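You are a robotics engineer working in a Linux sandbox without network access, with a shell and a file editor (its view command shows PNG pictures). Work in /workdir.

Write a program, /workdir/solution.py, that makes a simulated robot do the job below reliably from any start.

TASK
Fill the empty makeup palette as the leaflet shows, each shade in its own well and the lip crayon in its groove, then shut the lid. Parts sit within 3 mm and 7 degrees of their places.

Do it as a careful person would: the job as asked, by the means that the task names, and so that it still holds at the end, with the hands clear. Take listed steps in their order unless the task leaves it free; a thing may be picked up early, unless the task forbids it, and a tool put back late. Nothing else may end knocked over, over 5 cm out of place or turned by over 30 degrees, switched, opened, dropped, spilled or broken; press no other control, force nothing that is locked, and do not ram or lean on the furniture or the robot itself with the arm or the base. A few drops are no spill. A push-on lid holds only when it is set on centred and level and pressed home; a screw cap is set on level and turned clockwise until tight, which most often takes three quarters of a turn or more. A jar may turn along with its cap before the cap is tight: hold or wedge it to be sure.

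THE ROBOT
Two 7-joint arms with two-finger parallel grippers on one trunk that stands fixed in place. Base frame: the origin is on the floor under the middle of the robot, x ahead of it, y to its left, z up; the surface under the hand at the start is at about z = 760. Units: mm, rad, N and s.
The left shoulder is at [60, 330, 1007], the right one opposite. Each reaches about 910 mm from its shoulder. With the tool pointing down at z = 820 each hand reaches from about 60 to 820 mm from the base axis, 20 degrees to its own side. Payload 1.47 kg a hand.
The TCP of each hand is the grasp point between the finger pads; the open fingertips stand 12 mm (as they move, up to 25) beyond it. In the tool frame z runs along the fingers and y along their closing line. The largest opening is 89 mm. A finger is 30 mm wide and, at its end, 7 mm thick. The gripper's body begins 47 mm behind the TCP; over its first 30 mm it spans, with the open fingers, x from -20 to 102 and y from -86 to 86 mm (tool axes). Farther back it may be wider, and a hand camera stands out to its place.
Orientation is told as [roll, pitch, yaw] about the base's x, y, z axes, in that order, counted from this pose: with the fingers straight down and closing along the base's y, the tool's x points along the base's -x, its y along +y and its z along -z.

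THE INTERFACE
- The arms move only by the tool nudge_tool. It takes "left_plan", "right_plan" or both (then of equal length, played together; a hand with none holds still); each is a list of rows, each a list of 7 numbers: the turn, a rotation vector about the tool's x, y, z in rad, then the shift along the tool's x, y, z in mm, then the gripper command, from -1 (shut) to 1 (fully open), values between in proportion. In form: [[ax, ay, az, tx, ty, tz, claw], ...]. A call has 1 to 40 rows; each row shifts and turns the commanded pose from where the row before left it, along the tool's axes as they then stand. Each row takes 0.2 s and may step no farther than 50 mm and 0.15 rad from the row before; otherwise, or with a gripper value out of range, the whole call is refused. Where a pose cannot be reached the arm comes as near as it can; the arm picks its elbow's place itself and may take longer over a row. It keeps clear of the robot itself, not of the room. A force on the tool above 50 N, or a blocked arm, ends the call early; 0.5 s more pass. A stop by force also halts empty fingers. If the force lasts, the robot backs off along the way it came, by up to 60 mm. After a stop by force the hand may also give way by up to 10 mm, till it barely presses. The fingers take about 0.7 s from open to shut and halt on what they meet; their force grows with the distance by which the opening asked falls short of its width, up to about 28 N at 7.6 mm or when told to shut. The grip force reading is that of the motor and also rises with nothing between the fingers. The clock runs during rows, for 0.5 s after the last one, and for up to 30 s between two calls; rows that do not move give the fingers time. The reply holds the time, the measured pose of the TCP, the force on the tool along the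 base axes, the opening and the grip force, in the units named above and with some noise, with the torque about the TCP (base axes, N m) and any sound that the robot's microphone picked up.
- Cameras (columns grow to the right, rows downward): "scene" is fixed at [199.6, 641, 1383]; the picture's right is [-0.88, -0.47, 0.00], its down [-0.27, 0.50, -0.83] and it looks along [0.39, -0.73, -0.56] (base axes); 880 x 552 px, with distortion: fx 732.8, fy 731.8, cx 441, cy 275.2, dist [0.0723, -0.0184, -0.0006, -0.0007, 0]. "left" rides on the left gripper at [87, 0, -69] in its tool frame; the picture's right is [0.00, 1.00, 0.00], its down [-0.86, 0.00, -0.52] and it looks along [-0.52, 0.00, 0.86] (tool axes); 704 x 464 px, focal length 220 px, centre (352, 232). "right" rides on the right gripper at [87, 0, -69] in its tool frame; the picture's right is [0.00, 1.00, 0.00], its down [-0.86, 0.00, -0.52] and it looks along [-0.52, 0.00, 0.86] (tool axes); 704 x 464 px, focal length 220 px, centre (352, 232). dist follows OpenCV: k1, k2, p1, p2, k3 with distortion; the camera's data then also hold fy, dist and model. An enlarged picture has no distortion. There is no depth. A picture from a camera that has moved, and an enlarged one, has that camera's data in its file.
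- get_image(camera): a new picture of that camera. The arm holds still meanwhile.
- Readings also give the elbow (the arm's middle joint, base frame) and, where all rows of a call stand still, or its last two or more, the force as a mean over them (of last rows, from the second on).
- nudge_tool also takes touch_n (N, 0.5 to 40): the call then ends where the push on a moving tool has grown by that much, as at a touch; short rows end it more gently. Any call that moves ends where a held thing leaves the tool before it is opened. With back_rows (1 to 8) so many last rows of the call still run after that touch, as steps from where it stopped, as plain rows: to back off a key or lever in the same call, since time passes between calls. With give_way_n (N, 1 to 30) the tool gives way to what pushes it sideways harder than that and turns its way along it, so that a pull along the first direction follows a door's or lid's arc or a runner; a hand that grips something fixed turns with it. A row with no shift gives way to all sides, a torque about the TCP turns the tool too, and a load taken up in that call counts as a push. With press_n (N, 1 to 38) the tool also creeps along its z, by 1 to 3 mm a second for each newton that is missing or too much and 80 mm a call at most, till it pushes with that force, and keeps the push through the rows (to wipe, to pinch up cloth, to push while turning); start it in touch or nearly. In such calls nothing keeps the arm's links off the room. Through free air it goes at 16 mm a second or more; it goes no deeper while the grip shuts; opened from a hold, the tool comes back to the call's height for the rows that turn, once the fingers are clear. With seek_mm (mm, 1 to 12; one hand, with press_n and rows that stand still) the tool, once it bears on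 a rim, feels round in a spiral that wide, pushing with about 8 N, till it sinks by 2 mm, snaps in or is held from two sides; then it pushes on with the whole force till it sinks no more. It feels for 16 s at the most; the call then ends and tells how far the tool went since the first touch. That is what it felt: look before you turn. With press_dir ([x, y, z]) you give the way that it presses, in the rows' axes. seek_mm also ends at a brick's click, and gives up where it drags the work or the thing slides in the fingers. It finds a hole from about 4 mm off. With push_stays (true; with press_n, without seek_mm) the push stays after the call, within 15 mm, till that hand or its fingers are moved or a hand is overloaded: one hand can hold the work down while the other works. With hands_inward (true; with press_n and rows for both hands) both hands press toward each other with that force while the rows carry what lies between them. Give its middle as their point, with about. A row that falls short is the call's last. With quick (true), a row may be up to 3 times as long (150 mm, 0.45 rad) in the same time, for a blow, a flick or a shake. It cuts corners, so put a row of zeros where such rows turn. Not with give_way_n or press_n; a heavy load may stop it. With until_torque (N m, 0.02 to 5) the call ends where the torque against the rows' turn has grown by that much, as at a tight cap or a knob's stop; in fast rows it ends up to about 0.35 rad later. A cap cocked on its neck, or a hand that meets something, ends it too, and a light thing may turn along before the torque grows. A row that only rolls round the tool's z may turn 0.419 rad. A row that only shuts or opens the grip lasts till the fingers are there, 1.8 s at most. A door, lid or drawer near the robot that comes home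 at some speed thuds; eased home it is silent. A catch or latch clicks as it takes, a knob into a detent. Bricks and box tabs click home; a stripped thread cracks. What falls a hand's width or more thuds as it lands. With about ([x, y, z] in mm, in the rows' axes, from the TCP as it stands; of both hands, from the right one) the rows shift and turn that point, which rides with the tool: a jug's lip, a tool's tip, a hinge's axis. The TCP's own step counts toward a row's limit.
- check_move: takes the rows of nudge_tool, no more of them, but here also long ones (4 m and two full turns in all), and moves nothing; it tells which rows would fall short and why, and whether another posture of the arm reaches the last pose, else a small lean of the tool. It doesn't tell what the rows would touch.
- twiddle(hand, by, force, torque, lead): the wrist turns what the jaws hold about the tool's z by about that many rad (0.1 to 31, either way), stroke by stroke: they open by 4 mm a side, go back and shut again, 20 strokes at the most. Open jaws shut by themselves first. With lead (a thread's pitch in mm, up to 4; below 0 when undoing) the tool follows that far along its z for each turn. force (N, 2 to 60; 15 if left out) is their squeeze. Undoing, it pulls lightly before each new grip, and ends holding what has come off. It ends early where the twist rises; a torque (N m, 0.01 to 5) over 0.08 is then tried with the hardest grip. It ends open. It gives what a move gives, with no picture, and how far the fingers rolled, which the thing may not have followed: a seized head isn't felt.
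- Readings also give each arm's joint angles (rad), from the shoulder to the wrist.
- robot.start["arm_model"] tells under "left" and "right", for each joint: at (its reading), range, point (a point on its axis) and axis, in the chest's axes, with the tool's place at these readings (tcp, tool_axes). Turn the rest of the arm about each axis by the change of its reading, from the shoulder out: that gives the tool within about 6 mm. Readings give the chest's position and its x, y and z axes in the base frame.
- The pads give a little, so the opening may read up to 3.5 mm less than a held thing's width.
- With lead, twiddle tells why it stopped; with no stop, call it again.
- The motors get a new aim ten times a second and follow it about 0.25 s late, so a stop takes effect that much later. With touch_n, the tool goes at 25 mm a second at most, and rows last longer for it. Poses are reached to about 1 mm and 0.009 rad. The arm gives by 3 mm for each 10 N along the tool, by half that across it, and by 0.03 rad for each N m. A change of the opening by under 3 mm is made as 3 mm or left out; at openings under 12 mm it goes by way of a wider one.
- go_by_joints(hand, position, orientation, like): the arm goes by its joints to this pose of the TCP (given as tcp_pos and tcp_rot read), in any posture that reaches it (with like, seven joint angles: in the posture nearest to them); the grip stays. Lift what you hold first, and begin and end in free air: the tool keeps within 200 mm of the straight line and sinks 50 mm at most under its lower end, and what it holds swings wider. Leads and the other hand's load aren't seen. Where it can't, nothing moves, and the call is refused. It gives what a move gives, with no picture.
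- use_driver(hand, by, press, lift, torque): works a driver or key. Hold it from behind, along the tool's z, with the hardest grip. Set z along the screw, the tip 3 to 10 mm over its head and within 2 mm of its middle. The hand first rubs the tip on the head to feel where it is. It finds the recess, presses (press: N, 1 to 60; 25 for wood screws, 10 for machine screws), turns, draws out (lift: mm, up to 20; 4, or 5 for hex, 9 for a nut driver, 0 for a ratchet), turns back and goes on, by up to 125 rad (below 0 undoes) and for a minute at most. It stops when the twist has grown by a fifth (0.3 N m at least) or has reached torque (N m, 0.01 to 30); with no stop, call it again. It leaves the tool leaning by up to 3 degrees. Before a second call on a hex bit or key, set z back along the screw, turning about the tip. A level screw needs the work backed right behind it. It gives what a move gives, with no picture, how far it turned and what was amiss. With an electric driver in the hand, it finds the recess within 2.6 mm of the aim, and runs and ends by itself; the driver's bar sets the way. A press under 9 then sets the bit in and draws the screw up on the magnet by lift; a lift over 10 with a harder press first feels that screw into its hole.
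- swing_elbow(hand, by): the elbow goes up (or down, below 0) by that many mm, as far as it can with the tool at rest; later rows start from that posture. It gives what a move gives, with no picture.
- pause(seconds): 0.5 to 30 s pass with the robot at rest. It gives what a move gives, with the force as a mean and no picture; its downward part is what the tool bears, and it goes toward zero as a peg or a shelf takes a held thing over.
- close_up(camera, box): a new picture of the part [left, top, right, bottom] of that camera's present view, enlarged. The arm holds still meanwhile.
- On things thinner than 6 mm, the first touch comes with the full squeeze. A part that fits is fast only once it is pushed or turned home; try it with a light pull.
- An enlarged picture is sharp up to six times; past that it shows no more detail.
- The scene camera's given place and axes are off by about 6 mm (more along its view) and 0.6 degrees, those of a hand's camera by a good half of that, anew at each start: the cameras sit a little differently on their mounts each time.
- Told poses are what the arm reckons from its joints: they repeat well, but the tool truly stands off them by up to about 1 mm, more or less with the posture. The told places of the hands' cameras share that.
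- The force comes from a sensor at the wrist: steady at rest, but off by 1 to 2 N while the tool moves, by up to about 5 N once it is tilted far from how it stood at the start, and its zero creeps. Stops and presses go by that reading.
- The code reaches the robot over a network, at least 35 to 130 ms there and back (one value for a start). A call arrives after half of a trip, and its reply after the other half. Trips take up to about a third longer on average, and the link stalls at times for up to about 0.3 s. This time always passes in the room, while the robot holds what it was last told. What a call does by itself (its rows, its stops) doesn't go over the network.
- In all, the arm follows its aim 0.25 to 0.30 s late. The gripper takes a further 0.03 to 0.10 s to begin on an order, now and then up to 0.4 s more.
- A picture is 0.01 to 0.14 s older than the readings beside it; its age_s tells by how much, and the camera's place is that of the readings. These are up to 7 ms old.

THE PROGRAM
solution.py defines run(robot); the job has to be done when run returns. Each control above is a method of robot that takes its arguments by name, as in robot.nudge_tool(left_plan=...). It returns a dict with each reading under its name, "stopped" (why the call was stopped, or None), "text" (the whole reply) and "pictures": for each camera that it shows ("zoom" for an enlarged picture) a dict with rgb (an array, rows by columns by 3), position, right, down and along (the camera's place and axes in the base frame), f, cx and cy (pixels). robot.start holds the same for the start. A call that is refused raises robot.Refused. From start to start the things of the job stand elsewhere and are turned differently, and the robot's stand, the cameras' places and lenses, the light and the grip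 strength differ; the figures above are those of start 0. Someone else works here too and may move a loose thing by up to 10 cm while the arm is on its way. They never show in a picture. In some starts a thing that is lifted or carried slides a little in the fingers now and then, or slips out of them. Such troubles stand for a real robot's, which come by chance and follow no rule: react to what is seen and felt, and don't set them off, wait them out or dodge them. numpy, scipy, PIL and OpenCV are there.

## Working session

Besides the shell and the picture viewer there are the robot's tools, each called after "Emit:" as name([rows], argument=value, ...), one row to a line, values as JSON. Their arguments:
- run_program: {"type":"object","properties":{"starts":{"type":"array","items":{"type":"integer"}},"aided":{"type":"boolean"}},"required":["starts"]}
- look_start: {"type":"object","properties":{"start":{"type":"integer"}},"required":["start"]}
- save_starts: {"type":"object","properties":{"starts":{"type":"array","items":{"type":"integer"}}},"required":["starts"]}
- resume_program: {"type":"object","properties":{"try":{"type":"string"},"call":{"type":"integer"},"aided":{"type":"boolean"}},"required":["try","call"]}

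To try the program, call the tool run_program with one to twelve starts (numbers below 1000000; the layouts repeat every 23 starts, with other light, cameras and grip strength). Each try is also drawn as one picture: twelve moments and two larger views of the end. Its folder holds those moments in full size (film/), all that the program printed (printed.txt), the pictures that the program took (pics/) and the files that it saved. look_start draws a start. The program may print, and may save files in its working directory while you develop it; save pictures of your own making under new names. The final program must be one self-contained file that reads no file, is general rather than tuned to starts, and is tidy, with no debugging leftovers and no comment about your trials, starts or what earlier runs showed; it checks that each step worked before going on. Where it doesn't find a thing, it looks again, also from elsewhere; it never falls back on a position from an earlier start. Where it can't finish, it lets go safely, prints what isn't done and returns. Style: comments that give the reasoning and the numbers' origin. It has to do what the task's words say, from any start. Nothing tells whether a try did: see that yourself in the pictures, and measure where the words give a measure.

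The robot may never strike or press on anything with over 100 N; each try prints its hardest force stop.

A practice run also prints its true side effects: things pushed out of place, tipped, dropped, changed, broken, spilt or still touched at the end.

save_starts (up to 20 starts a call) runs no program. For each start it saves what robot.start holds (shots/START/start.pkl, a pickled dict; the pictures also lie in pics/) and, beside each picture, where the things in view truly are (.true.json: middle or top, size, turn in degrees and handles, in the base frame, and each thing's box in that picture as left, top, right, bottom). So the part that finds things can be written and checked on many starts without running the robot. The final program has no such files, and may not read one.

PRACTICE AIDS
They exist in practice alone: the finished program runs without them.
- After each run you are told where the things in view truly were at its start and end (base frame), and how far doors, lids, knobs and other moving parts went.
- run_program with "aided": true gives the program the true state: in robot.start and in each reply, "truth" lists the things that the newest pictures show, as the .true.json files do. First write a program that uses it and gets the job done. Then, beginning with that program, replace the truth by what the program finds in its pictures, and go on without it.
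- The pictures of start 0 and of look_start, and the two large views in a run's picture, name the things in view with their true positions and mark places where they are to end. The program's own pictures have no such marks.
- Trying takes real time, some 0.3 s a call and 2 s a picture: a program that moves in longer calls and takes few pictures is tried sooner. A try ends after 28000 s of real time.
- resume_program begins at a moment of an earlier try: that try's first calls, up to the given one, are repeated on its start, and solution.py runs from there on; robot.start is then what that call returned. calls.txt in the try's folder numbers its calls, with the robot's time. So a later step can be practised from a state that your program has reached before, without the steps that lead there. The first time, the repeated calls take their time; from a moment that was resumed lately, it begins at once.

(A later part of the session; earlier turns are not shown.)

```bash
cd /workdir && sed -n 1,480p solution.py
```

```text
"""Fill the makeup palette as its leaflet shows, then shut the lid.

The hand cameras do all the seeing. Each thing is found by fitting its known outline to a picture;
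the palette doubles as the target that calibrates the cameras' mounts. A part is measured again in
the fingers, in the same picture as its well, so that the errors of arm and camera cancel where the
fit is tight. Every move is first checked against a box model of the hand and the room.

Units are mm, rad and N. A pose is a 4 x 4 matrix, in the base frame unless said otherwise.
"""
import collections
import contextlib
import functools
import itertools

import cv2
import numpy as np
from scipy.optimize import least_squares, linear_sum_assignment
from scipy.sparse.csgraph import dijkstra
from scipy.spatial.transform import Rotation

# ---------------------------------------------------------------------------------------------
# The things, as measured in enlarged pictures
# ---------------------------------------------------------------------------------------------

TABLE = 760.0               # given with the task
BOARD = TABLE + 6           # the palette and most parts lie on a 6 mm board
DECK = BOARD + 14           # the palette's dark top

# The palette's frame: origin in the middle of the deck, x toward the hinge, z up.
CASE_HALF = (64.0, 116.0)
WELL_DEPTH = 6.0
PLAY = 0.6                  # between a part and each wall of its well
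HINGE_X = 66.0
LID_LENGTH = 130.0          # from the hinge to the front edge
LID_THICKNESS = 12.0
RAIL = 3.0                  # width of the frame round the lid's glass
TAB_LENGTH = 12.0           # the tab stands out from the middle of the front edge
TAB_HALF = 18.0
LID_OPEN = np.radians(120)  # against its stop
LID_UPRIGHT = np.radians(85)    # here its weight is right over the hinge
LID_FALLS = np.radians(55)      # lower down, the hinge's friction doesn't hold it

# Half sizes of the parts. A part's frame has its origin in the middle and z up; the crayon lies along y.
HALF = {"square": (15.0, 15.0, 7.0), "round": (18.0, 18.0, 7.0), "crayon": (7.0, 47.5, 7.0)}
FILLET = 1.1                # radius of the parts' rounded edges
LINE = {"square": 12.6, "round": 15.8}      # from a pan's axis to the silver line on its top
LINE_Z = 7.25               # that line is a wire which stands a little proud
BAND = 4.1                  # half the width of the gold band round the crayon's middle

# Kind and middle of each well, in the order of the leaflet's steps: hinge row, front row, blushes, crayon.
COLUMNS = (88.0, 46.0, 4.0, -38.0)
WELLS = ([("square", 35.0, y) for y in COLUMNS] + [("square", -11.0, y) for y in COLUMNS]
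         + [("round", 35.0, -85.0), ("round", -11.0, -85.0), ("crayon", -46.0, 25.0)])
CRAYON_WELL = 10

# The leaflet leans back on its stand. Its frame is that of its drawing "from above", laid like the palette's.
LEAFLET_LEAN = np.radians(31.5)
DRAWING_SCALE = 0.393
DRAWING_Z = TABLE + 62
LEAFLET_BOX = ((-75, -62, -25), (240, 366, 0))


# ---------------------------------------------------------------------------------------------
# Poses
# ---------------------------------------------------------------------------------------------

EX, EY, EZ = np.eye(3)


def frame(position=(0, 0, 0), axes=np.eye(3)):
    pose = np.eye(4)
    pose[:3, :3], pose[:3, 3] = axes, position
    return pose


def turn(vector):
    """The rotation matrix of a rotation vector."""
    return cv2.Rodrigues(np.asarray(vector, float))[0]


def turn_vector(axes):
    return Rotation.from_matrix(axes).as_rotvec()


def level(x, y, z, yaw=0.0):
    return frame((x, y, z), turn(yaw * EZ))


def inverse(pose):
    return frame(-pose[:3, 3] @ pose[:3, :3], pose[:3, :3].T)


def apply(pose, points):
    return np.asarray(points, float) @ pose[:3, :3].T + pose[:3, 3]


def shifted(pose, by):
    return frame(pose[:3, 3] + by, pose[:3, :3])


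def unit(vectors):
    return vectors / np.maximum(np.linalg.norm(vectors, axis=-1, keepdims=True), 1e-9)


def wrap(angle, period=2 * np.pi):
    return (angle + period / 2) % period - period / 2


def yaw_of(pose):
    return np.arctan2(pose[1, 0], pose[0, 0])


def tilt_of(pose):
    return np.arccos(np.clip(pose[2, 2], -1, 1))


def gap(a, b):
    """The level distance between two poses."""
    return np.linalg.norm(a[:2, 3] - b[:2, 3])


def seat_of(case, well):
    """The pose of a part that sits in this well."""
    kind, x, y = WELLS[well]
    return case @ frame((x, y, HALF[kind][2] - WELL_DEPTH))


def lid_pose(case, angle):
    """The lid's frame: origin on the hinge, x from the tab toward the hinge, z out through the glass."""
    return case @ frame((HINGE_X, 0, 0), turn(angle * EY))


# ---------------------------------------------------------------------------------------------
# Pictures, and fitting outlines to them
# ---------------------------------------------------------------------------------------------

class View:
    """A hand camera's picture. `mount` is the camera's true pose in the frame of its told one."""

    def __init__(self, picture, mount):
        axes = np.column_stack([picture[name] for name in ("right", "down", "along")])
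        self.told = frame(picture["position"], Rotation.from_matrix(axes).as_matrix())
        self.pose = self.told @ mount
        self.f = picture["f"]
        self.centre = np.array([picture["cx"], picture["cy"]]) - 0.5
        self.rgb = np.asarray(picture["rgb"], np.float32)
        # In logarithms an edge is about as strong in the shade as in the sun; the 25 grey levels
        # keep the grain of dark places down.
        self.log = cv2.GaussianBlur(np.log(self.rgb + 25), (0, 0), 0.7)

    @property
    def eye(self):
        return self.pose[:3, 3]

    def project(self, points):
        local = (points - self.eye) @ self.pose[:3, :3]
        return local[..., :2] / np.maximum(local[..., 2:], 1.0) * self.f + self.centre

    def scale(self, points):
        """Pixels per mm at these points."""
        return self.f / np.maximum((points - self.eye) @ self.pose[:3, 2], 1.0)

    def on_plane(self, pixels, plane):
        """Where these pixels' rays meet the xy plane of a pose, in that pose's x and y."""
        camera = inverse(plane) @ self.pose
        rays = np.c_[(pixels - self.centre) / self.f, np.ones(len(pixels))] @ camera[:3, :3].T
        return camera[:2, 3] - rays[:, :2] * camera[2, 3] / rays[:, 2:]

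    def colour(self, plane, half):
        """The colour of a square in the middle of the xy plane of a pose; black where it is out of the picture."""
        patch = np.stack(np.meshgrid(*[np.linspace(-half, half, 10)] * 2, [0]), -1)[:, :, 0]
        colours = sample(self.rgb, self.project(apply(plane, patch)))
        return np.zeros(3) if np.isnan(colours).all() else np.nanmedian(colours, axis=(0, 1))

    def flattened(self, plane, half, step):
        """The picture as it lies on the xy plane of a pose: rows go with x, columns with y."""
        x, y = (np.arange(-h, h + step / 2, step) for h in half)
        points = apply(plane, np.stack([*np.meshgrid(x, y, indexing="ij"), np.zeros((len(x), len(y)))], -1))
        blur = 0.4 * step * self.scale(plane[:3, 3])
        image = cv2.GaussianBlur(self.log, (0, 0), min(blur, 4.0)) if blur > 0.7 else self.log
        return sample(image, self.project(points)), points


def sample(image, pixels):
    """The image at a 2-D array of pixel places; NaN outside it."""
    if not pixels.size:
        return np.empty(pixels.shape[:2] + image.shape[2:])
    return cv2.remap(image, pixels.astype(np.float32), None, cv2.INTER_LINEAR,
                     borderMode=cv2.BORDER_CONSTANT, borderValue=(np.nan,) * 3)


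# What an outline's point looks like: a step of any colour, one from dark to light, the end of something
# red, or a thin line.
LOOKS = STEP, RISE, RED_END, THIN_LINE = range(4)
FAINTEST = np.array([0.05, 0.07, 0.09, 0.035])  # of each, in log colour: about three times the grain


def redness(log):
    """High for pure reds, and about zero or less for wood, gold, orange and purple."""
    red, green, blue = np.moveaxis(log, -1, 0)
    return red - np.maximum(green, blue) - np.maximum(green - blue, 0)


def strength(look, before, at, after):
    """How much three colours in a row have this look."""
    step = np.linalg.norm(after - before, axis=-1)
    if look == STEP:
        return step
    if look == RISE:
        return (after - before).mean(-1)
    if look == RED_END:
        return redness(before) - redness(after)
    # A line is a detour between its two sides, which gloss may make quite unlike each other.
    return (np.linalg.norm(at - before, axis=-1) + np.linalg.norm(after - at, axis=-1) - step) / 2


def ring(kind, half, count, share=0.8):
    """Points round a circle or a rectangle (sparing its corners) at z = 0, with their outward normals."""
    if kind == "round":
        angles = np.arange(count) * 2 * np.pi / count
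        out = np.c_[np.cos(angles), np.sin(angles), np.zeros(count)]
        return out * half[0], out
    points, out = [], []
    for axis, side in itertools.product((0, 1), (-1, 1)):
        normal, along = np.eye(3)[axis] * side, np.eye(3)[1 - axis]
        for t in np.linspace(-share, share, max(4, round(count / 2 * half[1 - axis] / (half[0] + half[1])))):
            points.append(normal * half[axis] + along * t * half[1 - axis])
            out.append(normal)
    return np.array(points), np.array(out)


def silhouette(points, tangents, face_a, face_b, eye, look=STEP):
    """Of points on a rounded edge between two faces, those that bound the body as seen from `eye`."""
    sight = eye - points
    across = unit(np.cross(tangents, sight))
    across *= np.sign((across * (face_a + face_b)).sum(1))[:, None]
    seen = ((sight * face_a).sum(1) > 0) != ((sight * face_b).sum(1) > 0)
    return (points + FILLET * across)[seen], tangents[seen], across[seen], look


# An outline is a function of the eye's place in the thing's frame. It gives groups of
# (points, tangents, directions across the edge, look).

def pan_outline(kind):
    half = np.array(HALF[kind]) - FILLET
    line, line_out = ring(kind, (LINE[kind],) * 2, 64, 0.85)
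    rim, out = ring(kind, half, 48)
    along, up = np.cross(EZ, out), np.tile(EZ, (len(rim), 1))
    corners = np.array([(x, y, z) for x in (-1, 1) for y in (-1, 1) for z in np.linspace(-0.7, 0.7, 5)])

    def outline(eye):
        # Seen from low down, the far side of the line runs into the pan's edge.
        apart = (unit(eye - line) * line_out).sum(1) > -0.72
        groups = [(line[apart] + LINE_Z * EZ, np.cross(EZ, line_out[apart]), line_out[apart], THIN_LINE),
                  silhouette(rim + half[2] * EZ, along, out, up, eye),
                  silhouette(rim - half[2] * EZ, along, out, -up, eye)]
        if kind == "square":
            groups.append(silhouette(corners * half, up[:len(corners)], corners * EX, corners * EY, eye))
        return groups
    return outline


def crayon_outline(eye):
    radius, half_length, _ = HALF["crayon"]
    toward = unit(eye * (1, 0, 1))
    sideways = np.cross(EY, toward)
    grazing = radius / np.linalg.norm(eye * (1, 0, 1))
    spine = np.outer(np.outer((-1, 1), np.linspace(BAND + 2, half_length - 4, 14)), EY)
    angles = np.arange(40) * np.pi / 20
    angles = angles[np.abs(np.sin(angles)) < 0.8]
    around = np.outer(np.cos(angles), toward) + np.outer(np.sin(angles), sideways)
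    near = around[around @ toward > 0]
    groups = []
    for side in (-1, 1):
        # The lacquer mirrors the table where it is seen at a grazing angle: on the last 0.25 mm of
        # each flank, and on an end's face, whose far edge then is a step of any colour.
        out = np.tile(grazing * toward + side * np.sqrt(1 - grazing ** 2) * sideways, (len(spine), 1))
        groups.append((spine + (radius - 0.25) * out, np.tile(EY, (len(spine), 1)), out, RED_END))
        endways = np.tile(side * EY, (len(around), 1))
        facing = unit(eye - side * half_length * EY) @ endways[0]
        if not 0 < facing < 0.2:
            rim = around * (radius - FILLET) + (half_length - FILLET) * endways
            groups.append(silhouette(rim, np.cross(EY, around), around, endways, eye, STEP if facing > 0 else RED_END))
        groups.append((near * radius + side * BAND * EY, np.cross(EY, near), -endways[:len(near)], RED_END))
    return groups


def case_outline(filled=()):
    """The deck's free edges, the rims of the empty wells' light floors, and the seated pans."""
    rings = [ring(kind, np.add(HALF[kind], 0 if well in filled else PLAY), 96 if kind == "crayon" else 40, 0.75)
             for well, (kind, _, _) in enumerate(WELLS)]
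    points = np.vstack([rim + (x, y, 0) for (rim, _), (_, x, y) in zip(rings, WELLS)])
    inward = -np.vstack([out for _, out in rings])
    wells = np.concatenate([np.full(len(rim), well) for well, (rim, _) in enumerate(rings)])
    empty = ~np.isin(wells, list(filled))
    pan = ~empty & (wells != CRAYON_WELL) & (np.arange(len(wells)) % 2 == 0)    # they have play, so count for less
    along = np.cross(EZ, inward)
    tops = points + FILLET * inward + (2 * HALF["square"][2] - WELL_DEPTH - FILLET) * EZ
    edge, out = ring("square", np.subtract(CASE_HALF, 0.3), 120, 0.95)   # inside the thin copper shell
    edge, out = edge[out[:, 0] < 0.5], out[out[:, 0] < 0.5]

    def outline(eye):
        # Where a well's dark wall faces the eye, the light floor begins at the wall's foot.
        # Seen at a grazing angle the wall shines, and is left out.
        facing = (unit(eye - points) * inward).sum(1)
        rim = points - np.outer(facing > 0, (WELL_DEPTH - 0.5) * EZ)
        plain = empty & ((facing < 0) | (facing > 0.2))
        foot = pan & (facing < -0.1)
        return [(edge, np.cross(EZ, out), out, RISE),
                (rim[plain], along[plain], inward[plain], RISE),
                (points[foot], along[foot], inward[foot], STEP),
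                silhouette(tops[pan], along[pan], -inward[pan], np.tile(EZ, (pan.sum(), 1)), eye)]
    return outline


OUTLINES = {"square": pan_outline("square"), "round": pan_outline("round"), "crayon": crayon_outline}


class Matches:
    """Where the points of an outline show in a picture, searched up to `reach` mm across the edge."""

    def __init__(self, view, outline, pose, reach, hiding=()):
        groups = outline(apply(inverse(pose), view.eye))
        seen = in_sight(apply(pose, np.vstack([group[0] for group in groups])), view.eye, hiding)
        self.points, self.tangents, across = (np.vstack([group[i] for group in groups])[seen] for i in range(3))
        self.look = np.concatenate([np.full(len(group[0]), group[3]) for group in groups])[seen]
        self.view = view
        world = apply(pose, self.points)
        pixels, self.scale = view.project(world), view.scale(world)
        along = unit(view.project(apply(pose, self.points + self.tangents)) - pixels)
        self.normals = along[:, ::-1] * (1, -1)
        outward = view.project(apply(pose, self.points + across)) - pixels
        self.normals *= np.where((outward * self.normals).sum(1) < 0, -1, 1)[:, None]

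        shares = np.linspace(-1, 1, 41)
        offsets = np.outer(np.maximum(reach * self.scale, 2.0), shares)
        # Neighbours are compared just outside the 0.8 mm line, or across an edge's blur.
        span = np.where(self.look == THIN_LINE, np.maximum(0.8 * self.scale, 2.0), 1.3)[:, None]

        def colours(at):
            places = pixels[:, None] + at[..., None] * self.normals[:, None]
            return np.mean([sample(view.log, places + t * along[:, None]) for t in (-1.5, 0, 1.5)], axis=0)

        profile = colours(offsets - span), colours(offsets), colours(offsets + span)
        response = np.choose(self.look[:, None], [strength(look, *profile) for look in LOOKS])
        self.in_view = ~np.isnan(response).any(1)
        response = np.nan_to_num(response)
        peak = np.zeros_like(response, bool)
        peak[:, 1:-1] = (response[:, 1:-1] >= response[:, :-2]) & (response[:, 1:-1] > response[:, 2:])
        peak &= response > FAINTEST[self.look][:, None]
        # A near peak wins over a far one unless that is much stronger.
        best = (peak * np.sqrt(np.abs(response)) * (1 - 0.5 * shares ** 2)).argmax(1)
        self.found = peak.any(1) & self.in_view
        self.pixels = pixels + offsets[np.arange(len(best)), best][:, None] * self.normals

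    def errors(self, pose):
        """How far each point lies from its match, in mm."""
        off = self.view.project(apply(pose, self.points)) - self.pixels
        return (off * self.normals).sum(1) / self.scale

    def hits(self, pose, within=0.4):
        """Which points lie on their matches."""
        return self.found & (np.abs(self.errors(pose)) < np.maximum(within, 0.9 / self.scale))

    def share(self, pose, look):
        """The share of the points of this look that lie on their matches; a few hits don't count."""
        return self.hits(pose)[self.look == look].sum() / max((self.look == look).sum(), 16)


def moved(pose, change):
    """The pose after a shift and a turn, both in its own axes."""
    return pose @ frame(change[:3], turn(change[3:]))


def solve(errors, pose, prior, spread, noise):
    """Robust Gauss-Newton on a pose. `spread` is how far each of its six numbers may be from `prior`."""
    probes = np.diag([1e-2] * 3 + [1e-4] * 3)
    for _ in range(4):
        error = errors(pose)
        slope = np.column_stack([(errors(moved(pose, probe)) - error) / probe.sum() for probe in probes])
        # Neighbouring points share their errors, so each counts as no better than 0.5 mm.
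        weight = 1 / (1 + (error / noise) ** 2) / max(noise, 0.5) ** 2
        off = inverse(prior) @ pose
        off = np.r_[off[:3, 3], cv2.Rodrigues(off[:3, :3].copy())[0].ravel()]
        firmness = 1 / np.square(spread)
        pose = moved(pose, -np.linalg.solve(slope.T * weight @ slope + np.diag(firmness),
                                            slope.T @ (weight * error) + firmness * off))
    return pose


def fit(view, outline, pose, spread, reaches, prior=None, hiding=()):
    """Fit an outline to a picture with ever narrower searches. Gives the pose and the last matches."""
    prior = pose if prior is None else prior
    for reach in reaches:
        matches = Matches(view, outline, pose, reach, hiding)
        pose = solve(lambda p: matches.errors(p)[matches.found], pose, prior, spread, reach / 4)
    return pose, matches


# ---------------------------------------------------------------------------------------------
# Finding the palette
# ---------------------------------------------------------------------------------------------

LYING = (20, 20, 0.02, 1e-4, 1e-4, 0.3)     # spread of a pose that can only slide and turn on the board


def best_match(image, draw, angles):
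    """Correlate an image with draw(angle) = (template, mask). Gives (score, row, column, angle)."""
    best = (-1.0, 0, 0, 0.0)
    for angle in angles:
        template, mask = draw(angle)
        template = (template - template[mask].mean()) * mask
        mask = mask.astype(np.float32)
        total, power, product = (cv2.filter2D(a, -1, b, borderType=cv2.BORDER_CONSTANT)
                                 for a, b in ((image, mask), (image ** 2, mask), (image, template)))
        # The floor under the variance keeps blank places from scoring.
        variance = np.maximum(power - total ** 2 / mask.sum(), 0) + 0.03 ** 2 * mask.sum()
        score = product / np.sqrt(variance * (template ** 2).sum())
        row, column = np.unravel_index(score.argmax(), score.shape)
        best = max(best, (float(score[row, column]), row, column, angle))
    return best


def turned_grid(radius, step, angle):
    """A square grid of places, as x and y in a frame that is turned by this angle."""
    axis = np.arange(-round(radius / step), round(radius / step) + 1) * step
    x, y = np.meshgrid(axis, axis, indexing="ij")
    return x * np.cos(angle) + y * np.sin(angle), y * np.cos(angle) - x * np.sin(angle)


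def inside_well(well, x, y, margin):
    kind, at_x, at_y = WELLS[well]
    if kind == "round":
        return np.hypot(x - at_x, y - at_y) < HALF[kind][0] + margin
    return (np.abs(x - at_x) < HALF[kind][0] + margin) & (np.abs(y - at_y) < HALF[kind][1] + margin)


def search_case(view, filled=(), angles=np.radians(np.arange(0, 360, 4))):
    """The palette's rough pose: the place that best looks like a dark deck with light wells."""
    step = 3.0
    flat, points = view.flattened(frame((620, 0, DECK - 2)), (330, 420), step)
    grey = flat.mean(-1)
    grey = np.where(np.isnan(grey), np.nanmedian(grey), grey)
    grey = np.clip(grey - cv2.GaussianBlur(grey, (0, 0), 25 / step), -0.4, 0.4)

    def draw(angle):
        x, y = turned_grid(140, step, angle)
        mask = (np.abs(x + 4) < CASE_HALF[0] + 4) & (np.abs(y) < CASE_HALF[1] + 8)
        light = (x < -CASE_HALF[0]) | (np.abs(y) > CASE_HALF[1])
        for well in range(len(WELLS)):
            light |= inside_well(well, x, y, 0)
            if well in filled:
                mask &= ~inside_well(well, x, y, 3)
        return light.astype(np.float32), mask

    _, row, column, angle = best_match(grey, draw, angles)
    return level(*points[row, column, :2], DECK, angle)


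def fit_case(view, rough, filled=(), spread=LYING, reaches=(10, 7, 4, 2, 1.2), hiding=()):
    """The palette's pose from a rough one, or None where too little of its outline is there."""
    hiding = [*hiding, *(Solid.of_part(WELLS[well][0], seat_of(rough, well), -0.3) for well in filled)]
    pose, matches = fit(view, case_outline(filled), rough, spread, reaches, hiding=hiding)
    hits = matches.hits(pose, PLAY + 0.2 if filled else 0.4)
    lengthwise = np.abs(matches.tangents @ EY) > 0.7
    enough = min((hits & lengthwise).sum(), (hits & ~lengthwise).sum()) >= 10
    return pose if enough and hits.sum() > 0.5 * matches.in_view.sum() else None


def lid_angle(view, case):
    """The angle at which the open lid's frame best shows as bars that differ from both their sides, or None."""
    front, side = RAIL - LID_LENGTH, CASE_HALF[1] - RAIL
    rails = [(np.linspace((front, 25 * s, 0), (front, 110 * s, 0), 16), -EX) for s in (-1, 1)]
    rails += [(np.linspace((-120, side * s, 0), (-60, side * s, 0), 10), s * EY) for s in (-1, 1)]
    sections = np.vstack([line[:, None] + [w * RAIL * out + h * LID_THICKNESS * EZ for w in (0, 1) for h in (0, 1)]
                          for line, out in rails])
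    along = np.vstack([np.tile(np.cross(EZ, out), (len(line), 1)) for line, out in rails])

    def score(angle):
        lid = lid_pose(case, angle)
```

```bash
cd /workdir && sed -n 481,980p solution.py
```

```text
        corners = view.project(apply(lid, sections))
        middle = corners.mean(1)
        normal = unit(view.project(apply(lid, sections.mean(1) + along)) - middle)[:, ::-1] * (1, -1)
        half = np.abs(((corners - middle[:, None]) * normal[:, None]).sum(-1)).max(1, keepdims=True)
        offsets = np.hstack([-half - 2, -np.maximum(half - 1.5, 0), np.maximum(half - 1.5, 0), half + 2])
        colours = sample(view.log, middle[:, None] + offsets[..., None] * normal[:, None])
        steps = np.linalg.norm(colours[:, (0, 3)] - colours[:, (1, 2)], axis=-1).min(1)
        copper = (colours[:, 1:3, 0] - colours[:, 1:3, 1]).mean(1) > 0.1
        return (np.minimum(np.nan_to_num(steps) / 0.3, 1) * (0.5 + 0.5 * copper)).mean()

    best, angle = max((score(angle), angle) for angle in np.arange(LID_FALLS, LID_OPEN + 0.07, 0.004))
    return min(angle, LID_OPEN) if best > 0.55 else None


def calibrate(sightings, case):
    """(the palette's pose, each camera's mount, the worst misfit in mm) from pictures taken from several places.

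    `sightings` maps each hand to its pairs of (told camera pose, palette's pose in that camera's frame).
    The deck is known to be level and at DECK.
    """
    hands = list(sightings)
    corners = np.array([(x, y, 0) for x in (-45, 45) for y in (-90, 90)])
    spread = np.tile([2.5] * 3 + [0.004] * 3, len(hands))   # the mounts' stated scatter, for each axis

    def unpack(numbers):
        mounts = {hand: moved(np.eye(4), numbers[3 + 6 * i:9 + 6 * i]) for i, hand in enumerate(hands)}
        return case @ level(numbers[0], numbers[1], 0, numbers[2]), mounts

    def errors(numbers):    # in mm, which is about how truly the arm knows its pose
        pose, mounts = unpack(numbers)
        return np.concatenate([(apply(told @ mounts[hand] @ seen, corners) - apply(pose, corners)).ravel()
                               for hand in hands for told, seen in sightings[hand]] + [numbers[3:] / spread])

    best = least_squares(errors, np.zeros(3 + 6 * len(hands)), loss="soft_l1", x_scale="jac")
    return (*unpack(best.x), np.abs(best.fun[:-len(spread)]).max())


# ---------------------------------------------------------------------------------------------
# Finding the parts
# ---------------------------------------------------------------------------------------------

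BURNT = 225     # the cameras' white may lie as low as this


class Part:
    """A pan or the crayon where it was last seen. `quality` is 3 where all of its outline showed."""

    def __init__(self, kind, pose, colour, quality):
        self.kind, self.pose, self.quality, self.colours = kind, pose, quality, [colour]

    def absorb(self, seen):
        """Take in a new sighting of the same part."""
        self.pose = seen.pose
        self.colours += seen.colours

    @property
    def tumbled(self):
        return self.kind != "crayon" and tilt_of(self.pose) > 0.8

    @property
    def burnt(self):
        """Whether it was seen only where sunlight burns its colour out."""
        return np.max(self.colours, axis=1).min() > BURNT

    @property
    def shade(self):
        return np.median([shade(colour) for colour in self.colours if self.burnt or max(colour) <= BURNT], axis=0)

    def may_be(self, other):
        return self.burnt or other.burnt or np.linalg.norm(self.shade - other.shade) < 0.5


ANYHOW = (20, 20, 8, 0.3, 0.3, 2.0)     # spread of a loose part's pose: it may lean on the board's edge
WELL_SEEN = 2.3     # wrong fits reach a quality of about 2
SILHOUETTE_SEEN = 0.56      # pans score 0.6 to 0.9, empty wells and shadows about 0.5 at most


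def trace_line(view, top):
    """Pixels of the first thin line met on rays from the middle of `top`, with their angles and radii."""
    angles = np.arange(72) * np.pi / 36
    radii = np.arange(3.0, 26.0, 0.2)
    out = np.c_[np.cos(angles), np.sin(angles), np.zeros(len(angles))]
    rays, beside = out[:, None] * radii[:, None], np.cross(EZ, out)[:, None]
    pixels = view.project(apply(top, rays))
    colours = np.mean([sample(view.log, view.project(apply(top, rays + t * beside))) for t in (-0.5, 0, 0.5)], axis=0)
    span = int(np.ceil(max(1.0, 2.2 / view.scale(top[:3, 3])) / 0.2))
    response = np.nan_to_num(strength(THIN_LINE, colours[:, :-2 * span], colours[:, span:-span], colours[:, 2 * span:]))
    response = cv2.GaussianBlur(response, (5, 1), 0)
    grain = np.percentile(response[:, :15], 95)     # the rays' first 3 mm are plain
    floor = np.maximum(max(FAINTEST[THIN_LINE], 1.7 * grain), 0.25 * response.max(1, keepdims=True))
    peak = (response > floor) & (response >= cv2.dilate(response, np.ones((1, 7), np.uint8)))
    met = np.flatnonzero(peak.any(1))
    first = peak.argmax(1)[met] + span
    return pixels[met, first], angles[met], radii[first]


def fit_pan(view, kind, start, prior, spread, reaches, hiding):
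    """The pan whose outline lies within reach of that of `start`, as a Part, or None."""
    pose, matches = fit(view, OUTLINES[kind], start, spread, reaches, prior, hiding)
    line, edge = matches.share(pose, THIN_LINE), matches.share(pose, STEP)
    facing = unit(view.eye - pose[:3, 3]) @ pose[:3, 2]     # seen edge-on, the line would fit any straight edge
    if line < 0.6 or edge < 0.3 or facing < 0.15:
        return None
    return Part(kind, pose, view.colour(pose @ frame(LINE_Z * EZ), 9), 2 * line + edge)


def traced_pans(view, rough, kinds=("square", "round"), spread=ANYHOW, hiding=()):
    """The fits of each kind to a pan whose top covers the middle of the top of `rough`."""
    to_top = frame(LINE_Z * EZ)
    pixels, _, _ = trace_line(view, rough @ to_top)
    if len(pixels) < 30:
        return
    # Tracing again from the line's own middle spreads the points evenly round it.
    middle = np.percentile(view.on_plane(pixels, rough @ to_top), (12, 88), axis=0).mean(0)
    centred = rough @ frame((*middle, 0))
    pixels, angles, radii = trace_line(view, centred @ to_top)
    if len(pixels) < 30:
        return
    bulge = np.clip(radii - np.median(radii), -3, 3) @ np.exp(4j * angles)
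    for kind in kinds:
        def errors(pose):
            at = view.on_plane(pixels, pose @ to_top)
            return (np.abs(at).max(1) if kind == "square" else np.linalg.norm(at, axis=1)) - LINE[kind]

        # A square's corners are where the traced line bulges.
        yaw = wrap(np.angle(bulge) / 4 + np.pi / 4, np.pi / 2) if kind == "square" and spread[5] > 0.5 else 0
        prior, pose = rough @ level(0, 0, 0, yaw), centred @ level(0, 0, 0, yaw)
        free = (*spread[:5], spread[5] if kind == "square" else 1e-3)
        for noise in (1.5, 0.5):
            pose = solve(errors, pose, prior, free, noise)
        if (np.abs(errors(pose)) < 0.7).sum() >= 30:
            yield fit_pan(view, kind, pose, prior, free, (1.2, 0.8, 0.6), hiding)


def best_seen(fits):
    """The best of some fits, or None. A later one has to be clearly better than an earlier one."""
    best = None
    for seen in filter(None, fits):
        if seen.quality > (best.quality + 0.1 if best else WELL_SEEN):
            best = seen
    return best


def plain_patches(view, middle, half):
    """(place, radius, colour) of each patch in a rectangle of the table that could be a face of a pan."""
    step = 0.5
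    flat, points = view.flattened(frame((*middle, BOARD + 13)), np.add(half, 24), step)
    outside = np.isnan(flat).any(-1)
    smooth = cv2.GaussianBlur(np.nan_to_num(flat), (0, 0), 1.0)
    slope = np.sqrt(sum((cv2.Sobel(smooth, -1, *order) ** 2).sum(-1) for order in ((1, 0), (0, 1))))
    edges = (slope > 4 * np.median(slope[~outside])) if not outside.all() else outside
    _, labels, stats, _ = cv2.connectedComponentsWithStats(edges.astype(np.uint8))
    edges = (stats[:, cv2.CC_STAT_AREA] > 25)[labels] & edges | outside
    room = cv2.distanceTransform((~edges).astype(np.uint8), cv2.DIST_L2, 5) * step
    peaks = (room >= cv2.dilate(room, np.ones((25, 25), np.uint8))) & (room > 4) & (room < 19)
    patches = []
    for place, radius, log in sorted(zip(points[peaks], room[peaks], smooth[peaks]), key=lambda peak: -peak[1]):
        if (np.abs(place[:2] - middle) <= half).all() and all(np.linalg.norm(place - p[0]) >= 8 for p in patches):
            patches.append((place, radius, np.exp(log) - 24))
    return patches


def search_pans(view, patches):
    """The pans that lie face up at these patches. Inside its line, a top has room for a circle of 7 mm radius."""
    pans = []
    for place in (place for place, radius, _ in patches if radius > 7):
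        pan = best_seen(traced_pans(view, frame(place - HALF["square"][2] * EZ)))
        if pan and pan.quality > 2.5 and all(gap(pan.pose, other.pose) > 15 for other in pans):
            pans.append(pan)
    return pans


def pan_edges(kind):
    """Points on all edges of a pan, and the normals of the two faces that meet at each."""
    half = np.subtract(HALF[kind], 0.4)     # what the rounding takes off
    rim, out = ring(kind, half, 16, 0.7)
    up = np.tile(EZ, (len(rim), 1))
    corners = np.array(list(itertools.product((-1, 1), (-1, 1), (-0.5, 0.5))))
    upright = {"square": (corners * half, corners * EX, corners * EY),
               "round": (rim, out @ turn(np.pi / 16 * EZ), out @ turn(-np.pi / 16 * EZ))}[kind]
    return [np.vstack(rows) for rows in zip((rim + half[2] * EZ, out, up), (rim - half[2] * EZ, out, -up), upright)]


def fit_tumbled(views, colours, kind, place, solids):
    """(score, pose) of a pan that lies any way up near a place, by its silhouette and its colour in each view.

    Each point of the silhouette scores up to 1: half for a step across it, half for the colour ending there.
    The best of many random poses climb in ever smaller steps. A pan's middle keeps 7 mm from every solid,
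    of which 3 mm are left for errors.
    """
    points, face_a, face_b = pan_edges(kind)
    images = []
    for view, colour in zip(views, colours):
        off = view.log - np.log(colour + 25)
        brighter = off.mean(-1)     # light and shade change this more than the tint
        unlike = np.square((off - brighter[..., None]) / 0.3).sum(-1) + np.square(brighter / 0.5)
        images.append(np.dstack([view.log, np.exp(-unlike)]).astype(np.float32))

    def scores(axes, middles, span):
        total = 0
        for view, image in zip(views, images):
            sight = (view.eye - middles)[:, None] @ axes - points
            a, b = ((sight * face).sum(-1, keepdims=True) for face in (face_a, face_b))
            across = span * unit(np.abs(b) * face_a + np.abs(a) * face_b)
            inner, outer = (sample(image, view.project(at @ axes.transpose(0, 2, 1) + middles[:, None]))
                            for at in (points - across, points + across))
            change, bounding = np.nan_to_num(inner - outer), (a * b)[..., 0] < 0
            step = np.minimum(np.linalg.norm(change[..., :3], axis=-1) / 0.3, 1)
            total += ((step + change[..., 3]) / 2 * bounding).sum(1) / bounding.sum(1) / len(views)
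        return total * np.all([solid.distances(middles) > 4 for solid in solids], axis=0)

    random = np.random.default_rng(0)
    axes, middles = Rotation.random(4000, random).as_matrix(), place + random.uniform(-16, 16, (4000, 3))
    best = np.argsort(-scores(axes, middles, 5))[:40]
    for size in np.geomspace(4, 0.2, 24):
        changes = random.normal(0, size / 1.5, (800, 6)) * (np.arange(800) % 20 > 0)[:, None]
        axes = Rotation.from_rotvec(changes[:, 3:] / 12).as_matrix() @ axes[best.repeat(20)]
        middles = middles[best.repeat(20)] + changes[:, :3]
        score = scores(axes, middles, 0.4 + size)
        best = score.reshape(40, 20).argmax(1) + np.arange(0, 800, 20)
    return score.max(), frame(middles[score.argmax()], axes[score.argmax()])


def fit_crayon(view, rough, spread=(10, 20, 4, 0.1, 1e-3, 0.3), hiding=()):
    """The crayon as a Part, or None."""
    # Its tilt is weakly seen, so that is set free only once the rest fits.
    pose, _ = fit(view, crayon_outline, rough, (*spread[:3], 0.01, *spread[4:]), (7, 5, 3), hiding=hiding)
    pose, matches = fit(view, crayon_outline, pose, spread, (3, 2, 1.2, 0.8, 0.6), rough, hiding)
    hits = matches.hits(pose)
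    along = np.abs(matches.points[:, 1])
    band, end = np.isclose(along, BAND), along > HALF["crayon"][1] - 2
    # A highlight may run along the crayon, so the reddest of several lines counts.
    body = np.stack(np.meshgrid(np.linspace(-40, 40, 17), (-4, 0, 4), 0), -1)[:, :, 0, (1, 0, 2)]
    red = np.nan_to_num(redness(sample(view.log, view.project(apply(pose, body))))).max(0) > 0.35
    # The band needn't show: between the fingers it lies in deep shade. One end is enough.
    quality = 1.5 * (hits[~band & ~end].mean() + min(hits[end].sum() / 10, 1))
    return Part("crayon", pose, (1, 1, 1), quality) if red.mean() > 0.5 else None   # its shade doesn't matter


def rough_crayon(view, middle, half):
    """The pose of a red bar with no red round it near a rectangle of the table, or None."""
    step = 1.5
    flat, points = view.flattened(frame((*middle, BOARD + 7)), np.add(half, 60), step)
    red = np.clip(np.nan_to_num(redness(flat)) - 0.25, 0, 0.4).astype(np.float32)
    radius, half_length, _ = HALF["crayon"]

    def draw(angle):
        x, y = turned_grid(60, step, angle)
        bar = (np.abs(x) < radius) & (np.abs(y) < half_length)
        return bar.astype(np.float32), (np.abs(x) < radius + 9) & (np.abs(y) < half_length + 9)

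    score, row, column, angle = best_match(red, draw, np.radians(np.arange(0, 180, 3)))
    return level(*points[row, column], angle) if score > 0.65 else None


def fit_part(view, kind, rough, spread=ANYHOW, hiding=()):
    """The part of this kind near a rough pose, or None. It is first looked for just there, and at that tilt."""
    free = np.array(spread, float)
    free[{"crayon": 4, "round": 5, "square": []}[kind]] = 1e-3      # a turn about its own axis can't be seen
    firm = np.minimum(free, (20, 20, 1.0, 0.01, 0.01, 0.1))
    if kind == "crayon":
        return best_seen(fit_crayon(view, rough, loose, hiding) for loose in (firm, np.minimum(free, 6 * firm)))
    start, _ = fit(view, OUTLINES[kind], rough, firm, (3, 2), hiding=hiding)
    return best_seen([fit_pan(view, kind, start, rough, free, (1.2, 0.8, 0.6), hiding),
                      fit_pan(view, kind, rough, rough, free, (5, 4, 3, 2, 1.2, 0.8, 0.6), hiding),
                      *traced_pans(view, rough, (kind,), spread, hiding)])


def bare_board(view, case):
    """Places round the palette, and how far each is from anything but plain board."""
    step = 2.0
    flat, points = view.flattened(frame((case[0, 3] - 80, case[1, 3], BOARD)), (150, 290), step)
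    # Shadows change the brightness but hardly the tint; pegs, parts and the board's rim make sharp steps.
    tint = np.exp(flat) - 24
    tint /= tint.mean(-1, keepdims=True)
    from_case = Solid(case, (-64, -116, -14), (64, 116, 0)).distances(points.reshape(-1, 3)).reshape(points.shape[:2])
    board = np.nanmedian(tint[(from_case > 15) & (from_case < 40)], axis=0)
    sharp = np.linalg.norm(flat - cv2.GaussianBlur(flat, (0, 0), 2.0), axis=-1)
    plain = (np.linalg.norm(tint - board, axis=-1) < 0.22) & (sharp < 0.1) & (from_case > 0)
    plain[[0, -1]] = plain[:, [0, -1]] = False
    return points, cv2.distanceTransform(plain.astype(np.uint8), cv2.DIST_L2, 5) * step


# ---------------------------------------------------------------------------------------------
# Reading the leaflet
# ---------------------------------------------------------------------------------------------

LEANING = frame(axes=turn((LEAFLET_LEAN - np.pi / 2) * EY))     # the leaflet's frame in an upright one


def drawing_outline(_eye):
    """In the upright frame: a fit that keeps the leaflet's foot level tells its yaw far better than a free one."""
    edge, out = ring("square", np.multiply(CASE_HALF, DRAWING_SCALE), 72, 0.9)
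    return [(apply(LEANING, edge), apply(LEANING, np.cross(EZ, out)), apply(LEANING, out), RISE)]


def search_drawing(view, case):
    """The rough place of the drawing "from above": an upright dark deck with coloured wells, on light paper."""
    step = 1.0

    def draw(angle):
        x, y = np.divide(turned_grid(56, step, angle), DRAWING_SCALE)
        wells = np.any([inside_well(well, x, y, -1) for well in range(len(WELLS))], axis=0)
        paper = (np.abs(x) > CASE_HALF[0]) | (np.abs(y) > CASE_HALF[1])
        mask = (np.abs(x) < CASE_HALF[0] + 22) & (np.abs(y) < CASE_HALF[1] + 6)
        return (paper + 0.6 * wells).astype(np.float32), mask

    found = []
    for behind in range(100, 220, 20):
        plane = level(case[0, 3] + behind, case[1, 3], DRAWING_Z) @ LEANING
        flat, points = view.flattened(plane, (90, 260), step)
        bright = flat.max(-1)
        bright = np.where(np.isnan(bright), np.nanmedian(bright), bright)
        score, row, column, _ = best_match(bright, draw, np.radians((-4, 0, 4)))
        found.append((score, behind, points[row, column]))
    return max(found)[2]


def read_drawing(view, place):
    """(share of the outline that fits, the leaflet's pose, each pan's colour), or None where a well isn't seen."""
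    upright, matches = fit(view, drawing_outline, frame(place), (30, 20, 20, 1e-3, 0.02, 0.1), (4, 3, 2, 1, 0.6))
    share, pose = matches.share(upright, RISE), upright @ LEANING
    patch = np.stack(np.meshgrid(*[np.linspace(-8, 8, 7)] * 2, [0]), -1)[:, :, 0]

    def seen(x, y):
        return sample(view.rgb, view.project(apply(pose, (patch + (x, y, 0)) * DRAWING_SCALE))).reshape(-1, 3)

    wells = np.array([seen(x, y) for _, x, y in WELLS[:10]])
    # A well is of one colour unless the lid's frame crosses it.
    if share < 0.7 or not np.log(wells + 25).std(1).max() < 0.1:
        return None
    # The bare paper above and below the drawing tells the colour of the light.
    paper = np.nanmedian(np.vstack([seen(x, y) for x in (-95, 95) for y in (-80, -40, 40, 80)]), axis=0)
    return share, pose, np.median(wells, axis=1) / paper


def shade(colour):
    """A colour as a point in the plane. Hue counts most: sunlight changes brightness and bleaches."""
    red, green, blue = np.asarray(colour, float) / max(*colour, 1e-3)
    point = np.array([red - (green + blue) / 2, (green - blue) * np.sqrt(0.75)])
    return point / (np.linalg.norm(point) + 0.15)


# ---------------------------------------------------------------------------------------------
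# What the arms can reach, and what the hands would touch
# ---------------------------------------------------------------------------------------------

SIDE = {"left": 1, "right": -1}
SHOULDER = {hand: np.array([60.0, 330.0 * side, 1007.0]) for hand, side in SIDE.items()}
DOWN = np.diag([-1.0, 1.0, -1.0])   # the tool's axes at roll = pitch = yaw = 0
WIDEST = 89.0
# From the arm's model: the wrist lies 247 mm up the tool's axis and 76 mm off it, and at most 649 mm
# from the shoulder. The last joint's stops leave out 5 degrees of yaw on each side of the arm's bearing.
WRIST_UP, WRIST_OFF = 247.0, 76.0
STRETCH = (230.0, 640.0)
YAW_GAP = 0.17


def poses_of(stances):
    """Tool poses from stances. A stance is x, y, z, yaw, and the lean as a level rotation vector."""
    stances = np.atleast_2d(stances)
    leans = Rotation.from_rotvec(np.c_[stances[:, 4:], np.zeros(len(stances))])
    poses = np.tile(np.eye(4), (len(stances), 1, 1))
    poses[:, :3, :3] = (leans * Rotation.from_rotvec(np.outer(stances[:, 3], EZ))).as_matrix() @ DOWN
    poses[:, :3, 3] = stances[:, :3]
    return poses


def middle_yaw(hand, places):
    """The yaw that puts the last joint in the middle of its range."""
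    out = places[..., :2] - SHOULDER[hand][:2]
    return np.arctan2(out[..., 1], out[..., 0]) + SIDE[hand] * np.pi


def crossing(hand, place):
    """How far a place lies over on the other hand's side."""
    return max(-place[1] * SIDE[hand], 0)


def stance_of(hand, pose, last_joint=0.0):
    """The stance of a pose, with the yaw counted so that the last joint is nearest to that angle."""
    up = -pose[:3, 2]
    lean = unit(np.cross(EZ, up)) * np.arccos(np.clip(up[2], -1, 1))
    yaw = yaw_of(turn(-lean) @ pose[:3, :3] @ DOWN)
    middle = middle_yaw(hand, pose[:3, 3]) + SIDE[hand] * last_joint
    return np.r_[pose[:3, 3], middle + wrap(yaw - middle), lean[:2]]


def between(a, b, step, angle):
    """Evenly spaced stances from a to b, no more than `step` mm and `angle` rad apart."""
    count = max(np.linalg.norm((b - a)[:3]) / step, np.linalg.norm((b - a)[3:]) / angle)
    return np.linspace(a, b, max(int(np.ceil(count)), 1) + 1)


def strain(hand, stances):
    """For each stance: 0 where the arm is at ease, up to about 5 near its limits, infinite beyond them."""
    stances = np.atleast_2d(stances)
    axes = poses_of(stances)[:, :3, 2]
    out = stances[:, :3] - WRIST_UP * axes - SHOULDER[hand]
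    along = (out * axes).sum(1)
    stretch = np.hypot(along, np.linalg.norm(out - along[:, None] * axes, axis=1) - WRIST_OFF)
    yaw_left = np.pi - YAW_GAP - np.abs(stances[:, 3] - middle_yaw(hand, stances))
    cost = (np.maximum(stretch - STRETCH[1] + 28, 0) / 12) ** 2 + np.maximum(0.15 - yaw_left, 0) * 10
    return np.where((stretch > STRETCH[0]) & (stretch < STRETCH[1]) & (yaw_left > 0), cost, np.inf)


def fingertip(width):
    """How far the fingertips stand beyond the TCP. They swing on 55 mm links: 12 mm open, 25 mm near shut."""
    return np.sqrt(55 ** 2 - (width / 2 - 9.0) ** 2) - 30.0


def box_points(low, high, spacing):
    """Points all over the surface of a box."""
    axes = [np.linspace(a, b, int(np.ceil((b - a) / spacing)) + 1) for a, b in zip(low, high)]
    points = np.stack(np.meshgrid(*axes), -1).reshape(-1, 3)
    return points[(np.isclose(points, low) | np.isclose(points, high)).any(1)]


@functools.lru_cache(None)
def hand_points(width):
    """The hand's surface in the tool frame, from the task's figures and from pictures of the other hand."""
    inner, tip = width / 2, fingertip(width)
    links = np.linspace((0, inner + 18, -15), (0, 56 + width / 3, -45), 5)
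    links = np.vstack([links, np.linspace(links[-1], (0, 53, -85), 4)])
    finger = np.vstack([box_points((-15.5, inner, tip - 10), (15.5, inner + 7, tip), 5.5),
                        box_points((-16, inner, -25), (16, inner + 13, tip - 10), 11),
                        links + 10 * EX, links - 10 * EX])
    return np.vstack([finger, finger * (1, -1, 1),
                      box_points((-28, -53, -85), (28, 53, -47), 19),       # body
                      box_points((-38, -53, -200), (38, 53, -85), 20),
                      box_points((74, -15, -100), (111, 15, -66), 19),      # camera and its strut
                      box_points((38, -8, -125), (74, 8, -85), 20),
                      box_points((-57, -25, -120), (-33, 25, -82), 19)])    # the housing opposite


@functools.lru_cache(None)
def part_points(kind):
    points = box_points(np.negative(HALF[kind]), HALF[kind], 7)
    if kind != "square":
        across = [0, 1] if kind == "round" else [0, 2]
        points[:, across] *= np.minimum(1, HALF[kind][0] / np.maximum(np.hypot(*points.T[across]), 1))[:, None]
    return points


class Solid:
    """A box or an upright cylinder, grown by a margin."""

    def __init__(self, pose, low, high, margin=0.0, cylinder=False):
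        self.pose = pose @ frame(np.add(low, high) / 2)
        self.half, self.margin, self.cylinder = np.subtract(high, low) / 2, margin, cylinder

    @classmethod
    def of_part(cls, kind, pose, margin):
        return cls(pose, np.negative(HALF[kind]), HALF[kind], margin, kind == "round")

    def distances(self, points):
        local = np.abs((points - self.pose[:3, 3]) @ self.pose[:3, :3])
        if self.cylinder:
            local[:, 0], local[:, 1] = np.hypot(local[:, 0], local[:, 1]), 0
        out = local - self.half
        return np.linalg.norm(np.maximum(out, 0), axis=1) + np.minimum(out.max(1), 0) - self.margin


def in_sight(points, eye, solids, reach=90):
    """Which points no solid hides. Only the first `reach` mm toward the eye are looked at."""
    rays = points[:, None] + unit(eye - points)[:, None] * np.arange(2, reach, 3.0)[:, None]
    seen = np.ones(len(points), bool)
    for solid in solids:
        seen &= solid.distances(rays.reshape(-1, 3)).reshape(rays.shape[:2]).min(1) > 0
    return seen


AMPLE = 8.0     # room beyond this isn't measured


def room_round(stances, points, solids):
    """For each stance, the least distance between any solid and points that ride with the tool."""
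    poses = poses_of(stances)
    cloud = (points @ poses[:, :3, :3].transpose(0, 2, 1) + poses[:, None, :3, 3]).reshape(-1, 3)
    least = np.full(len(cloud), AMPLE)
    for solid in solids:
        extent = np.abs(solid.pose[:3, :3]) @ solid.half + solid.margin + AMPLE
        near = np.flatnonzero(cloud[:, 2] < solid.pose[2, 3] + extent[2])
        near = near[(np.abs(cloud[near] - solid.pose[:3, 3]) < extent).all(1)]
        least[near] = np.minimum(least[near], solid.distances(cloud[near]))
    return least.reshape(len(poses), -1).min(1)


def find_route(hand, start, goal, points, solids):
    """The stances to pass through on a clear way to the goal, or None.

    Places over and round both ends are joined into a graph, and only the legs of its shortest way are
    checked. Ways that keep low and back from the table's front edge are preferred, so that a part that
    slips doesn't fall far.
    """
    # Either end may lie within the solids' margins. Near that end the way may do so too, but no deeper.
    leeway = np.minimum(room_round([start, goal], points, solids), 0) - 0.1

    def clear(a, b):
        stances = between(a, b, 6, 0.05)
```

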